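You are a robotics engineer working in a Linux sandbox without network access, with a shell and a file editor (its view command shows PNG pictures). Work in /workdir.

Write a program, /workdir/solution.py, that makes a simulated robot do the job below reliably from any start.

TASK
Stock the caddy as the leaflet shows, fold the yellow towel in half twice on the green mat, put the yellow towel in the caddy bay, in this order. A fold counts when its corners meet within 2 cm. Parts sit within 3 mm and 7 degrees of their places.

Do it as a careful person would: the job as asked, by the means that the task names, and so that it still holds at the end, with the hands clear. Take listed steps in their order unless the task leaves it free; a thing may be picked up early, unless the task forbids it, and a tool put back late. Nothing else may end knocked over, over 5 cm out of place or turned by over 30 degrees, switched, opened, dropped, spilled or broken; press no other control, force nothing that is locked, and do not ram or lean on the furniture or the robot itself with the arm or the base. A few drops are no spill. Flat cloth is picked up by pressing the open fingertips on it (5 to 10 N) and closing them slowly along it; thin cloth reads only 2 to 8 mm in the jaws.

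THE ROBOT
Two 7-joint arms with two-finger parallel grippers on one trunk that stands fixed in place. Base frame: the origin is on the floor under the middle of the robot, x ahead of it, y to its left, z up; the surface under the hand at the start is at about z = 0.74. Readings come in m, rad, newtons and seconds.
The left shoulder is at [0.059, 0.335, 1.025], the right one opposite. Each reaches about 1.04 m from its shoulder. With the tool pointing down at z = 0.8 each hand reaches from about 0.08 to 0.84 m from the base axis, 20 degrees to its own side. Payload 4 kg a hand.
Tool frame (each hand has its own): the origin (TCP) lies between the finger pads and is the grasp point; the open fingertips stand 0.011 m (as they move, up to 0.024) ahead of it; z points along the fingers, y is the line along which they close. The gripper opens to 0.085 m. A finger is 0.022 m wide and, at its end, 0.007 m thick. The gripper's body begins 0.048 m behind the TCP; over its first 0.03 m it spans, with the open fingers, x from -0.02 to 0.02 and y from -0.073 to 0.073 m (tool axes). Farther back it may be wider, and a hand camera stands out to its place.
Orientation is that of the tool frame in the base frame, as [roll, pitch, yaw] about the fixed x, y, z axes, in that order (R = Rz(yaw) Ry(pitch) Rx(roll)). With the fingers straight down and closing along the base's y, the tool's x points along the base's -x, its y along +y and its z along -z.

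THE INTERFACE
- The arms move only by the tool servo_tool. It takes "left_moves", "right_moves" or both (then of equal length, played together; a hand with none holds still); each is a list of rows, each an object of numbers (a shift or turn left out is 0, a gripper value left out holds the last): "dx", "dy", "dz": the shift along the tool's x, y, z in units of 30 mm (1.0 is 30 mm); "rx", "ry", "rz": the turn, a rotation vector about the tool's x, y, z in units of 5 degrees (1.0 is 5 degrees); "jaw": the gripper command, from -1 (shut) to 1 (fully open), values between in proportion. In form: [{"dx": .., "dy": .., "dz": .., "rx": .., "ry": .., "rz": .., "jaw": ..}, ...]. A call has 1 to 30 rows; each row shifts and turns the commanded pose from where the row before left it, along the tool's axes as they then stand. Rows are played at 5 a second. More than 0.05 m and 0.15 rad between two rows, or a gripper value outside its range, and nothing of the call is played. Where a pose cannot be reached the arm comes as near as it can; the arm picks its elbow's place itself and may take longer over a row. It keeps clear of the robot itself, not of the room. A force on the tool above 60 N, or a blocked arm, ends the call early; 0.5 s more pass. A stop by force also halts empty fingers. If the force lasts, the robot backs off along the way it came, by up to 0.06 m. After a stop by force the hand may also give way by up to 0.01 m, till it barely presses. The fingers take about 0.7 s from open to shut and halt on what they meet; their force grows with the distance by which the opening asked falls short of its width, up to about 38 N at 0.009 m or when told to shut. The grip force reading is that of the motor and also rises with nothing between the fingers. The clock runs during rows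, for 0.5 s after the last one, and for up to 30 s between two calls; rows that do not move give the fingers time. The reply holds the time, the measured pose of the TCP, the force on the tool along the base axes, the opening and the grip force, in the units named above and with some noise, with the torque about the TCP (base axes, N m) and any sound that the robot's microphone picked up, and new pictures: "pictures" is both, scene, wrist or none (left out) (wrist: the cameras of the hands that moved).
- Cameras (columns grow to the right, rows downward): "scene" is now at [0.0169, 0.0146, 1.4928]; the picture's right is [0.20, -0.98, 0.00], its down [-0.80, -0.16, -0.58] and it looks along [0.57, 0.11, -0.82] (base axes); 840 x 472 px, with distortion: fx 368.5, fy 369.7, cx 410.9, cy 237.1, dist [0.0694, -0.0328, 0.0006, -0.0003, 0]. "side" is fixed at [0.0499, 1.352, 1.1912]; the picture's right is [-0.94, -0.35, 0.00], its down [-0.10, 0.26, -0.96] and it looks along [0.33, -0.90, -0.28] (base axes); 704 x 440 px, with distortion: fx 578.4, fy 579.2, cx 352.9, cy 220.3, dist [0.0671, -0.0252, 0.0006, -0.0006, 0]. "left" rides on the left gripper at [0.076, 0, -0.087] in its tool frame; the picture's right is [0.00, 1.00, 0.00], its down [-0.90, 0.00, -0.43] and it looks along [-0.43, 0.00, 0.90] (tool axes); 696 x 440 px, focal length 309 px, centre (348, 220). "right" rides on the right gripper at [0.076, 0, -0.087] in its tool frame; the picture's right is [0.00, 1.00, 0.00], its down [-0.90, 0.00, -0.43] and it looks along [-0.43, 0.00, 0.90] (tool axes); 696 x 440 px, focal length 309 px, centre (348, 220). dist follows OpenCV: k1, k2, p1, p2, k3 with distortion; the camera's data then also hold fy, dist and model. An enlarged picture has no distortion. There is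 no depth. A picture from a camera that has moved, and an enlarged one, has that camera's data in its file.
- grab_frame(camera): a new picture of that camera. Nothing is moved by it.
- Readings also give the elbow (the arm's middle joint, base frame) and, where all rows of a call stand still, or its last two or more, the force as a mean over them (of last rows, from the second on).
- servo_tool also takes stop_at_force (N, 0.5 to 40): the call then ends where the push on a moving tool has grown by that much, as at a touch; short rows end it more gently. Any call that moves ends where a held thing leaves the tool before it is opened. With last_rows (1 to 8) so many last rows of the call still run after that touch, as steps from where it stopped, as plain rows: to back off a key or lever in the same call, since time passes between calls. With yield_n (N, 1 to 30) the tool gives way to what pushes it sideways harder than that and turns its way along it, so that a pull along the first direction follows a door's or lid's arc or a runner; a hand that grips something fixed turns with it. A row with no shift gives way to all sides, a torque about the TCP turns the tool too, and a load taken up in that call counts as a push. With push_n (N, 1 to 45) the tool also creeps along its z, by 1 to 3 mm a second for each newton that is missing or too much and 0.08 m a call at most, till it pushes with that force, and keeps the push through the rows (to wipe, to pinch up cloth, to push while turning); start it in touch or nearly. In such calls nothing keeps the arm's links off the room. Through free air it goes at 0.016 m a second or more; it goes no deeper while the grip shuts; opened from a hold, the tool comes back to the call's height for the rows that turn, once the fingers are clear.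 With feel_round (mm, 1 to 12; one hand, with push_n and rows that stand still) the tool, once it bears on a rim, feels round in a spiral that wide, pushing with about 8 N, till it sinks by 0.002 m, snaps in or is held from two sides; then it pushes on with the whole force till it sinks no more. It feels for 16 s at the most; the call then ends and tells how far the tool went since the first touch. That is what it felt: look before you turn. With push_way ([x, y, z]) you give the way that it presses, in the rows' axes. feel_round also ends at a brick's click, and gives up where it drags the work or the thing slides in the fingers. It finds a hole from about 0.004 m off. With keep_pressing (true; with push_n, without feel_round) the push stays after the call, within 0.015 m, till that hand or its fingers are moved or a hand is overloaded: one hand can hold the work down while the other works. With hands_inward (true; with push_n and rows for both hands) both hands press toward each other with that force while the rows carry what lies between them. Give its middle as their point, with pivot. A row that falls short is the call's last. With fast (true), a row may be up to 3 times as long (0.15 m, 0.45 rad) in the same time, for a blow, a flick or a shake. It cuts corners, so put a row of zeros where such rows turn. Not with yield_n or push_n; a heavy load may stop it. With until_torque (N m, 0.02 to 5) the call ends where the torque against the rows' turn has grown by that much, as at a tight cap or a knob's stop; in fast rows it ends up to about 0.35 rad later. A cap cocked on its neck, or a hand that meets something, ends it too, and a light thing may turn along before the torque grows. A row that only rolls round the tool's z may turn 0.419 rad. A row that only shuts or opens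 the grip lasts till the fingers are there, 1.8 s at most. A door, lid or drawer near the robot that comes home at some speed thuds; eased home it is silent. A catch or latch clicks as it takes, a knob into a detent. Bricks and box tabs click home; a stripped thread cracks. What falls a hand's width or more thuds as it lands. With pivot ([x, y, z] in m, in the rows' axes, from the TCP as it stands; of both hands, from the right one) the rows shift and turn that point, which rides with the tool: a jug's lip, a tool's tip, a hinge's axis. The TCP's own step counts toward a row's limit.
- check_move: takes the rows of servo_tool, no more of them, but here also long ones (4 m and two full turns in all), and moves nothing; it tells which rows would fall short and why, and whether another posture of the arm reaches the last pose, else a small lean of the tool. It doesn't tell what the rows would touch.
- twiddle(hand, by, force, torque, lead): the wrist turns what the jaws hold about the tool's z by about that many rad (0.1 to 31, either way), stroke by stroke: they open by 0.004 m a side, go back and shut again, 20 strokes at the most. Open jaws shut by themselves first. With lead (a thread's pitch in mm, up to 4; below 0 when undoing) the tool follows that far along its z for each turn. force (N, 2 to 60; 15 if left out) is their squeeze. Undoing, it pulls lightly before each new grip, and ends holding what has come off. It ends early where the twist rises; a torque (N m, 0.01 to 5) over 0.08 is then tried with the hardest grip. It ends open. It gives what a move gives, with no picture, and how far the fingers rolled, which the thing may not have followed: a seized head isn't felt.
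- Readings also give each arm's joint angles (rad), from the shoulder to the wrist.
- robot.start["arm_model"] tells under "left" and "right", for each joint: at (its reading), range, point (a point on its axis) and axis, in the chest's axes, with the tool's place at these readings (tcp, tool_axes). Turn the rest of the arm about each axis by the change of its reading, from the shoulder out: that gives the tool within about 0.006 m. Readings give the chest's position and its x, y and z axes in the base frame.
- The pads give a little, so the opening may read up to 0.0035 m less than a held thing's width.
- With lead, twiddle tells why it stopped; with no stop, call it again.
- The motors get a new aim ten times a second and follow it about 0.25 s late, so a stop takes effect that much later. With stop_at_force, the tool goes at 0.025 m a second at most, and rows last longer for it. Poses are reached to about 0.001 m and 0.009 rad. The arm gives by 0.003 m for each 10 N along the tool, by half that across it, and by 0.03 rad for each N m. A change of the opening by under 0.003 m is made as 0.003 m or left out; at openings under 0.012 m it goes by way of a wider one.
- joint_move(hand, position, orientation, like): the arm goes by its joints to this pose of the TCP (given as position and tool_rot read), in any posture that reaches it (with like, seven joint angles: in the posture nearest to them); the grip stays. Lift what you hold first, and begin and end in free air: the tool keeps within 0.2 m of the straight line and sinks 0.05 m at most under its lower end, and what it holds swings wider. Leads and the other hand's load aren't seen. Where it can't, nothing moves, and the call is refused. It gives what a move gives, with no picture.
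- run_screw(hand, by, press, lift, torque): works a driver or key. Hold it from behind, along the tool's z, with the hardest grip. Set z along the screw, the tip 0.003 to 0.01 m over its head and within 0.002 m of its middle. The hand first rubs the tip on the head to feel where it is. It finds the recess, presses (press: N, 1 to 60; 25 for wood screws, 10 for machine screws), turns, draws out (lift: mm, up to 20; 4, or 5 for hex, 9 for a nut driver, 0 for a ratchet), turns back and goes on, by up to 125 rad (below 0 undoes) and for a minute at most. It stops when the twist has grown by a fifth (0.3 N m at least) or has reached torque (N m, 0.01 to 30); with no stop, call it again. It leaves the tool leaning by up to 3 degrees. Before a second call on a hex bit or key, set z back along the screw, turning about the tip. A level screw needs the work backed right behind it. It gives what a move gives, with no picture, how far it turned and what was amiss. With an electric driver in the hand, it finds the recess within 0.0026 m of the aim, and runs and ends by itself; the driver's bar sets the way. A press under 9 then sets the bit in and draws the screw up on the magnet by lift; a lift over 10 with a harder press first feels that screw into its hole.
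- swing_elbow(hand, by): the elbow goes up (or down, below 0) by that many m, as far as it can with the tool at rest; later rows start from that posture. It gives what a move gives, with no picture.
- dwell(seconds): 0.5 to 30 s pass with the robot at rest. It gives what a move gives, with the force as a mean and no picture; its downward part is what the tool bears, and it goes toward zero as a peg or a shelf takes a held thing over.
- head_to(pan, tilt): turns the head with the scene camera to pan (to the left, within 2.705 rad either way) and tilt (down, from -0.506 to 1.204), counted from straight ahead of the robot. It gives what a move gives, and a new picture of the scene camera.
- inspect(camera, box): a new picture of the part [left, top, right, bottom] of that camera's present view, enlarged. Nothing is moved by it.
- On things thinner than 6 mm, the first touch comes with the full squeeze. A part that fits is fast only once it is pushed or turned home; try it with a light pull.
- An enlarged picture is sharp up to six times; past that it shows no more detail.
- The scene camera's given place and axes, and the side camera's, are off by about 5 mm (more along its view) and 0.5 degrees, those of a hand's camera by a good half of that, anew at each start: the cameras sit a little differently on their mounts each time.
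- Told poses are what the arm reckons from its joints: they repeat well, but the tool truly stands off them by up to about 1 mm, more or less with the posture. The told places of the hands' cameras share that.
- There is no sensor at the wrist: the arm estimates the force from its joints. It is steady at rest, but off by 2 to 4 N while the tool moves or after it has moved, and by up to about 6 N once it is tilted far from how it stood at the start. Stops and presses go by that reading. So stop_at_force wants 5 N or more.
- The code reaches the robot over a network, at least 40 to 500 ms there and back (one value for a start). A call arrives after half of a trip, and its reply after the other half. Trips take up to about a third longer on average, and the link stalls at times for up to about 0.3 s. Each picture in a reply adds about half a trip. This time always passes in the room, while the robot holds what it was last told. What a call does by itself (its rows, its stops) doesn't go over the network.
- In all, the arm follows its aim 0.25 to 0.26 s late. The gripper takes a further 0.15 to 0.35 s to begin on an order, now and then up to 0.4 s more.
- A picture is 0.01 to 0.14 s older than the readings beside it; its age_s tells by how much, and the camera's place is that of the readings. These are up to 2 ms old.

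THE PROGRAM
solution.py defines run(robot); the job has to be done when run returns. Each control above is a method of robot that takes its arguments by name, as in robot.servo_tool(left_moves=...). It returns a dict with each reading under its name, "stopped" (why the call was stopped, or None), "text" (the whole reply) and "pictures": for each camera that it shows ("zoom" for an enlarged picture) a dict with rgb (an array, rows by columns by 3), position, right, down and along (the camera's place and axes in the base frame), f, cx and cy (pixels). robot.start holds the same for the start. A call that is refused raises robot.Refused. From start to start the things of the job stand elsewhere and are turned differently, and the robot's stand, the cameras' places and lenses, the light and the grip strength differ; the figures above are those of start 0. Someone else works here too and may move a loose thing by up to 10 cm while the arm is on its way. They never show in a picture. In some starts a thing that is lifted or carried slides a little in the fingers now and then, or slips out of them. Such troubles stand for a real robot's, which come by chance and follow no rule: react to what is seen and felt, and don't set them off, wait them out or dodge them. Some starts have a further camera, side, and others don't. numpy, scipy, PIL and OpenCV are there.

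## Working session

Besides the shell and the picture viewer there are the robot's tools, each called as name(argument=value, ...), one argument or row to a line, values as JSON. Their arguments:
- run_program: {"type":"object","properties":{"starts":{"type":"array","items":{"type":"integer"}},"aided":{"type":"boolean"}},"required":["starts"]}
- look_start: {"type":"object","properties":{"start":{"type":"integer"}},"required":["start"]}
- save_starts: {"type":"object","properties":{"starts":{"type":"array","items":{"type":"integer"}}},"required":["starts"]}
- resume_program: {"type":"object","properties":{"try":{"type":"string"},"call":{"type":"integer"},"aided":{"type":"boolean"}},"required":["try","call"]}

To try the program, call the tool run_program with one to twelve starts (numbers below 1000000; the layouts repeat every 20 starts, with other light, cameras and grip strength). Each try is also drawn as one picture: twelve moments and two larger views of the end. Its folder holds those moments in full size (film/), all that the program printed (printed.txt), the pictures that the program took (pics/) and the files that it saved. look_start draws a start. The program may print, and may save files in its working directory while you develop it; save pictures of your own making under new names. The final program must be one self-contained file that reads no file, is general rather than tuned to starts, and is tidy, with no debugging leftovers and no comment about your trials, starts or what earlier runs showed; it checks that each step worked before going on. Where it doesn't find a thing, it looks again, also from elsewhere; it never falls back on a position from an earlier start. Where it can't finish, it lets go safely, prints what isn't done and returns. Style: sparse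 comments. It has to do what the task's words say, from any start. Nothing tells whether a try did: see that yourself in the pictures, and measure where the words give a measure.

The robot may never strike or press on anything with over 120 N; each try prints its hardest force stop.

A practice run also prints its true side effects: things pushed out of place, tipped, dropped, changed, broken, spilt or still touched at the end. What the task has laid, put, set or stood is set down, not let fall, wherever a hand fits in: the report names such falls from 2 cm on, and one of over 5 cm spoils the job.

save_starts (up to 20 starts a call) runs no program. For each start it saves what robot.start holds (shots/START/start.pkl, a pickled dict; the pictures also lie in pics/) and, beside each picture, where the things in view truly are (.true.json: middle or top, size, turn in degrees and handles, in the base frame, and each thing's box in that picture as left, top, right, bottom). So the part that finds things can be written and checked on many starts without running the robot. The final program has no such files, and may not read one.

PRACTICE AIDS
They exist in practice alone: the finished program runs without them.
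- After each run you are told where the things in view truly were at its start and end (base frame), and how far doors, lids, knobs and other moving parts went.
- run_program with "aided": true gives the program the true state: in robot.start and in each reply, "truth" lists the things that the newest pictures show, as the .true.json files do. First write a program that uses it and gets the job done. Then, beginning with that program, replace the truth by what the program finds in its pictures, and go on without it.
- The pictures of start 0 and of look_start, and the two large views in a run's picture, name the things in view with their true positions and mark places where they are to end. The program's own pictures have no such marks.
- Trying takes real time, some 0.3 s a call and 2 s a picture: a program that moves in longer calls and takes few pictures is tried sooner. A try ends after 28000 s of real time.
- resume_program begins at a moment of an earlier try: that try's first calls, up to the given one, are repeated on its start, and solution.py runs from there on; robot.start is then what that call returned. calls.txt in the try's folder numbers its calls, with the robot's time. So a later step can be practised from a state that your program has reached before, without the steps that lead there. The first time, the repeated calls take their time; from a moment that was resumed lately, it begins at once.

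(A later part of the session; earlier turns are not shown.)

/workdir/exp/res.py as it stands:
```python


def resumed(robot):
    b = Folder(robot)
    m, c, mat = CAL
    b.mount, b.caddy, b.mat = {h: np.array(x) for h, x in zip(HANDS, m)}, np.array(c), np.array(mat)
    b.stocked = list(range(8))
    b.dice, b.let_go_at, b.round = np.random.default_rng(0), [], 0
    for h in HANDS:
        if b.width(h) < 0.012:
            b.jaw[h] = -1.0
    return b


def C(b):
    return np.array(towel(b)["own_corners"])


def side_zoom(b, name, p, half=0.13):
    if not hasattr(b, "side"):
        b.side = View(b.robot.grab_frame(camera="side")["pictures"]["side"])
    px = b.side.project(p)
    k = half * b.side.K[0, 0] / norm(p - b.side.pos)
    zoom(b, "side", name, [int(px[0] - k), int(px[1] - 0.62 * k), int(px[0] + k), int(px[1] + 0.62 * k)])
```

View /workdir/tmp/m.png

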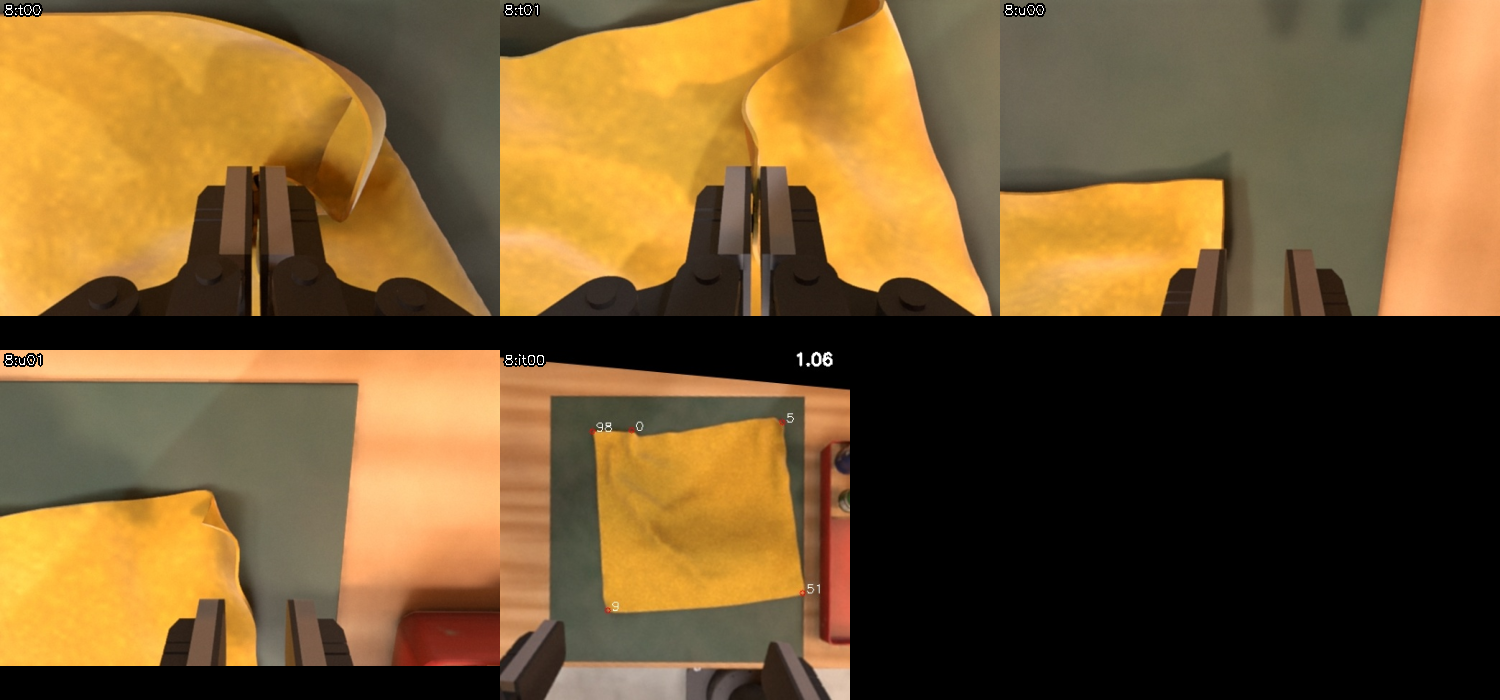

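```bash
cd /workdir && wc -l src/*.py exp/dbg.py exp/res.py && cat mk2.sh mk3.sh var.sh && cat src/base.py src/see.py
```

```text
  263 src/base.py
   98 src/caddy.py
  127 src/cloth.py
  123 src/parts.py
   54 src/see.py
  222 src/shop.py
  487 src/towel.py
  142 exp/dbg.py
   24 exp/res.py
 1540 total
cd /workdir; ./mk.sh src/base.py src/see.py src/caddy.py src/parts.py src/cloth.py src/shop.py src/towel.py exp/dbg.py "$@"
#!/bin/sh
# mk3.sh RUN exp.py
L=$(grep "^cal" runs/$1/log.txt | head -1 | sed -e 's/^cal //' -e 's/\] \[/], [/g')
{ echo; echo; echo "CAL = ($L)"; cat exp/res.py "$2"; } > tmp/_x.py && ./mk2.sh tmp/_x.py
#!/bin/sh
# var.sh RUN exp.py "dict"
{ echo; echo; echo "V = dict($3)"; cat "$2"; } > tmp/_v.py && ./mk3.sh $1 tmp/_v.py
import copy
import functools
import itertools

import cv2
import numpy as np
from scipy import ndimage
from scipy.optimize import least_squares
from scipy.spatial.transform import Rotation as Rot

HANDS = ("left", "right")
DOWN = np.diag([-1.0, 1.0, -1.0])
MAX_OPEN = 0.085
UP = np.array([0.0, 0.0, 1.0])
SHOULDER = {"left": np.array([0.059, 0.335, 1.025]), "right": np.array([0.059, -0.335, 1.025])}
ROLL_SIGN = {"left": -1, "right": 1}
UPPER_ARM, FOREARM, WRIST_TO_TCP = 0.421, 0.314, 0.31


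def unit(v):
    v = np.asarray(v, float)
    return v / (np.linalg.norm(v) + 1e-12)


def norm(v):
    return float(np.linalg.norm(v))


def wrap(a):
    return (a + np.pi) % (2 * np.pi) - np.pi


def heading(a):
    return np.array([np.cos(a), np.sin(a)])


def bearing(v):
    return float(np.arctan2(v[1], v[0]))


def at(xy, z):
    return np.array([xy[0], xy[1], z], float)


def turn(axis, angle):
    return Rot.from_rotvec(unit(axis) * angle).as_matrix()


def down(yaw, lean=(0.0, 0.0)):
    """Fingers down, leaning toward the level vector lean by its length; at yaw 0 the camera is on the robot's side."""
    return Rot.from_rotvec([lean[1], -lean[0], 0.0]).as_matrix() @ turn(UP, yaw) @ DOWN


def yaw_lean(R):
    lean = unit(R[:2, 2]) * np.arccos(np.clip(-R[2, 2], -1, 1))
    upright = Rot.from_rotvec([lean[1], -lean[0], 0.0]).as_matrix().T @ R
    return float(np.arctan2(-upright[0, 1], upright[1, 1])), lean


def outward(hand, p):
    return bearing(np.asarray(p)[:2] - SHOULDER[hand][:2])


def elbow_and_wrist(hand, p, R):
    wrist = p - WRIST_TO_TCP * R[:, 2]
    v = wrist - SHOULDER[hand]
    d = norm(v)
    slope = np.arcsin(v[2] / d) + np.arccos(np.clip((d * d + UPPER_ARM ** 2 - FOREARM ** 2) / (2 * d * UPPER_ARM), -1, 1))
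    return SHOULDER[hand] + UPPER_ARM * at(unit(v[:2]) * np.cos(slope), np.sin(slope)), wrist


def in_reach(hand, p, R, margin=0.03):
    elbow, wrist = elbow_and_wrist(hand, p, R)
    return 0.27 < norm(wrist - SHOULDER[hand]) < UPPER_ARM + FOREARM - margin and unit(wrist - elbow) @ R[:, 2] > np.cos(1.9)


def arm_balls(hand, p, R):
    elbow, wrist = elbow_and_wrist(hand, p, R)
    return np.c_[np.r_[np.linspace(SHOULDER[hand], elbow, 6), np.linspace(elbow, wrist, 5)], np.linspace(0.1, 0.06, 11)]


def reaching(hand, p, yaw, lean=(0.0, 0.0)):
    """This orientation, leaning outward or inward by as much as it takes to reach p."""
    for extra in sorted(np.arange(-1.2, 1.2, 0.04), key=abs):
        R = down(yaw, np.asarray(lean) + extra * heading(outward(hand, p)))
        if in_reach(hand, np.asarray(p, float), R):
            return R
    return down(yaw, lean)


def tip(w):
    """How far the fingertips stand ahead of the TCP at this opening."""
    return 0.011 + 0.055 * (np.sqrt(1 - ((w / 2 - 0.005) / 0.057) ** 2) - 0.753)


def hand_balls(p, R, w):
    """Fingers, gripper, cameras and wrist as rows of centre and radius; the fingers come first."""
    balls = [(0, s * (w / 2 + 0.004), z, 0.012) for z in (0.005, -0.012) for s in (-1, 1)]
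    for s in (-1, 1):
        balls += [(0, s * (w / 2 + 0.008), -0.03, 0.017), (0, s * (w / 4 + 0.034), -0.06, 0.02), (0.055, s * 0.028, -0.152, 0.025)]
    balls += [(0, 0, -0.09, 0.04), (0, 0, -0.13, 0.042), (0, 0, -0.18, 0.042), (0, 0, -0.24, 0.055), (0, 0, -0.31, 0.07)]
    balls = np.array(balls + [(0.076, 0, -0.1, 0.02)])
    return np.c_[p + balls[:, :3] @ R.T, balls[:, 3]]


def gap_to_posts(balls, posts):
    """The least distance to upright cylinders given as rows of x, y, radius, top."""
    if not len(posts):
        return 1.0
    posts = np.asarray(posts, float)
    aside = np.linalg.norm(balls[:, None, :2] - posts[:, :2], axis=-1) - posts[:, 2]
    above = balls[:, None, 2] - posts[:, 3]
    return float((np.hypot(np.maximum(aside, 0), np.maximum(above, 0)) - balls[:, None, 3]).min())


def gap_between(a, b):
    return float((np.linalg.norm(a[:, None, :3] - b[:, :3], axis=-1) - a[:, None, 3] - b[:, 3]).min())


def roll(hand, p, yaw):
    """The last joint's turn from its natural place; its stops lie near half a turn either way."""
    return wrap(yaw - outward(hand, p) - np.pi)


def unwound(hand, p, R):
    """A pose as position, yaw and lean, with the yaw counted so that the last joint never has to pass its stop."""
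    yaw, lean = yaw_lean(R)
    return np.r_[p, outward(hand, p) + (yaw - outward(hand, p)) % (2 * np.pi), lean]


def eye_pose(hand, target, yaw, distance, ahead=0.03):
    """A pose within reach from which the hand's camera has the target in view."""
    for lean in sorted(np.arange(-0.8, 1.2, 0.04), key=abs):
        R = down(yaw, lean * heading(outward(hand, target)))
        p = target - R @ [ahead, 0, distance]
        if in_reach(hand, p, R):
            break
    return p, R


class View:
    """A picture with its camera."""

    def __init__(self, pic):
        self.rgb = np.ascontiguousarray(pic["rgb"])
        self.pos = np.array(pic["position"], float)
        u, _, vt = np.linalg.svd(np.array([pic["right"], pic["down"], pic["along"]], float).T)
        self.R = u @ vt
        self.K = np.array([[pic["f"], 0, pic["cx"]], [0, pic.get("fy", pic["f"]), pic["cy"]], [0, 0, 1]], float)
        self.dist = np.array(pic.get("dist", np.zeros(5)), float)

    def corrected(self, error):
        view = copy.copy(self)
        view.pos, view.R = self.pos + self.R @ error[:3], self.R @ Rot.from_rotvec(error[3:]).as_matrix()
        return view

    def project(self, points):
        c = (np.asarray(points, float) - self.pos) @ self.R
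        z = np.maximum(c[..., 2], 1e-3)
        x, y = c[..., 0] / z, c[..., 1] / z
        if self.dist.any():
            k1, k2, p1, p2, k3 = self.dist
            r2 = x * x + y * y
            q = np.minimum(r2, 2.5)
            s = 1 + q * (k1 + q * (k2 + q * k3))
            x, y = x * s + 2 * p1 * x * y + p2 * (r2 + 2 * x * x), y * s + p1 * (r2 + 2 * y * y) + 2 * p2 * x * y
        return np.stack([self.K[0, 0] * x + self.K[0, 2], self.K[1, 1] * y + self.K[1, 2]], -1)

    def rays(self, pixels):
        px = np.asarray(pixels, float)
        n = cv2.undistortPoints(px.reshape(-1, 1, 2), self.K, self.dist).reshape(-1, 2)
        d = np.c_[n, np.ones(len(n))] @ self.R.T
        return (d / np.linalg.norm(d, axis=1, keepdims=True)).reshape(px.shape[:-1] + (3,))

    def on_level(self, pixels, z):
        d = self.rays(pixels)
        return self.pos + d * ((z - self.pos[2]) / d[..., 2:3])

    def sample(self, points, image=None):
        px = self.project(points).astype(np.float32)
        return cv2.remap(self.rgb if image is None else image, px[..., 0], px[..., 1], cv2.INTER_LINEAR)


class Body:
    """The robot with its last readings."""

    def __init__(self, robot):
        self.robot = robot
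        self.state = {}
        self.note(robot.start)
        self.jaw = {h: 2 * min(self.width(h), MAX_OPEN) / MAX_OPEN - 1 for h in HANDS}

    def note(self, reply):
        self.state.update(reply)
        return reply

    def pos(self, hand):
        return np.array(self.state[hand + "_position"], float)

    def rot(self, hand):
        return Rot.from_euler("xyz", self.state[hand + "_tool_rot"]).as_matrix()

    def width(self, hand):
        return self.state[hand + "_gripper_width"]

    def force(self, hand):
        return np.array(self.state[hand + "_force"], float)

    def joints(self, hand):
        return np.array(self.state[hand + "_joint angles"], float)

    def leaning(self, hand, p):
        """The pose at p with the hand turned as it is, as far as that is in reach."""
        return p, reaching(hand, p, *yaw_lean(self.rot(hand)))

    def rows(self, paths, speed=0.2, spin=0.7):
        """Rows through each hand's waypoints (position, orientation, opening); None keeps a value."""
        now = {}
        for h in paths:
            yaw, lean = yaw_lean(self.rot(h))
            by_joint = np.pi + ROLL_SIGN[h] * self.joints(h)[6] + outward(h, self.pos(h))
            now[h] = np.r_[self.pos(h), by_joint + wrap(yaw - by_joint), lean, self.jaw[h]]
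        out = {h: [] for h in paths}
        for points in zip(*paths.values()):
            goal, n = {}, 1.0
            for h, point in zip(paths, points):
                p, R, w = (tuple(point) + (None, None))[:3]
                g = goal[h] = now[h].copy()
                if p is not None:
                    g[:3] = p
                if R is not None:
                    g[:6] = unwound(h, g[:3], R)
                if w is not None:
                    g[6] = np.clip(2 * w / MAX_OPEN - 1, -1, 1)
                d = g - now[h]
                n = max(n, 5 * norm(d[:3]) / speed, 5 * (abs(d[3]) + norm(d[4:6])) / spin)
            for h in paths:
                line = np.linspace(now[h], goal[h], int(np.ceil(n - 1e-6)) + 1)
                for a, b in zip(line, line[1:]):
                    Ra, Rb = down(a[3], a[4:6]), down(b[3], b[4:6])
                    step = np.r_[Ra.T @ (b - a)[:3] / 0.03, Rot.from_matrix(Ra.T @ Rb).as_rotvec(degrees=True) / 5, b[6]]
                    out[h].append(dict(zip(("dx", "dy", "dz", "rx", "ry", "rz", "jaw"), map(float, step))))
            now = goal
        return out

    def play(self, rows, pictures=None, **options):
        n = len(next(iter(rows.values())))
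        for i in range(0, n, 30):
            call = {h + "_moves": r[i:i + 30] for h, r in rows.items()}
            if pictures and i + 30 >= n:
                call["pictures"] = pictures
            reply = self.note(self.robot.servo_tool(**call, **options))
            for h, r in rows.items():
                self.jaw[h] = r[i:i + 30][-1]["jaw"]
            if reply["stopped"]:
                break
        return reply

    def go(self, paths, speed=0.2, spin=0.7, **options):
        return self.play(self.rows(paths, speed, spin), **options)

    def move(self, hand, p=None, R=None, w=None, **options):
        return self.go({hand: [(p, R, w)]}, **options)


class Plan:
    """A level grid of points round a centre; rows run along x and columns along y."""

    def __init__(self, centre, half, step, z):
        self.n = 2 * int(half / step) + 1
        self.step, self.z = step, z
        self.origin = np.asarray(centre[:2], float) - step * (self.n // 2)
        i, j = np.mgrid[:self.n, :self.n]
        self.points = np.dstack([self.origin[0] + step * i, self.origin[1] + step * j, np.full(i.shape, z)])

    def xy(self, cols_rows):
        return self.origin + self.step * np.asarray(cols_rows, float)[..., ::-1]

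    def cell(self, xy):
        return ((np.asarray(xy, float)[..., :2] - self.origin) / self.step)[..., ::-1]

    def fill(self, polygon):
        mask = np.zeros((self.n, self.n), np.uint8)
        cv2.fillPoly(mask, [np.round(16 * self.cell(polygon)).astype(np.int32)], 1, shift=4)
        return mask > 0


def disc(r):
    return cv2.getStructuringElement(cv2.MORPH_ELLIPSE, (2 * r + 1, 2 * r + 1))


def opened(mask, r):
    return cv2.morphologyEx(mask.astype(np.uint8), cv2.MORPH_OPEN, disc(r)) > 0


def closed(mask, r):
    return cv2.morphologyEx(mask.astype(np.uint8), cv2.MORPH_CLOSE, disc(r)) > 0


def grown(mask, r):
    return (cv2.dilate if r > 0 else cv2.erode)(mask.astype(np.uint8), disc(abs(r))) > 0


def largest(mask):
    labels, n = ndimage.label(mask)
    return labels == 1 + np.argmax(np.bincount(labels.ravel())[1:]) if n else mask


def outline(mask):
    contours = cv2.findContours(mask.astype(np.uint8), cv2.RETR_EXTERNAL, cv2.CHAIN_APPROX_NONE)[0]
    return max(contours, key=len)[:, 0].astype(float)


def chroma(rgb, blur=1.0):
    """Log ratios red over green and green over blue, and the brightness."""
    f = cv2.GaussianBlur(rgb.astype(np.float32), (0, 0), blur) + 4
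    return np.log(f[..., 0] / f[..., 1]), np.log(f[..., 1] / f[..., 2]), f.mean(-1)
```

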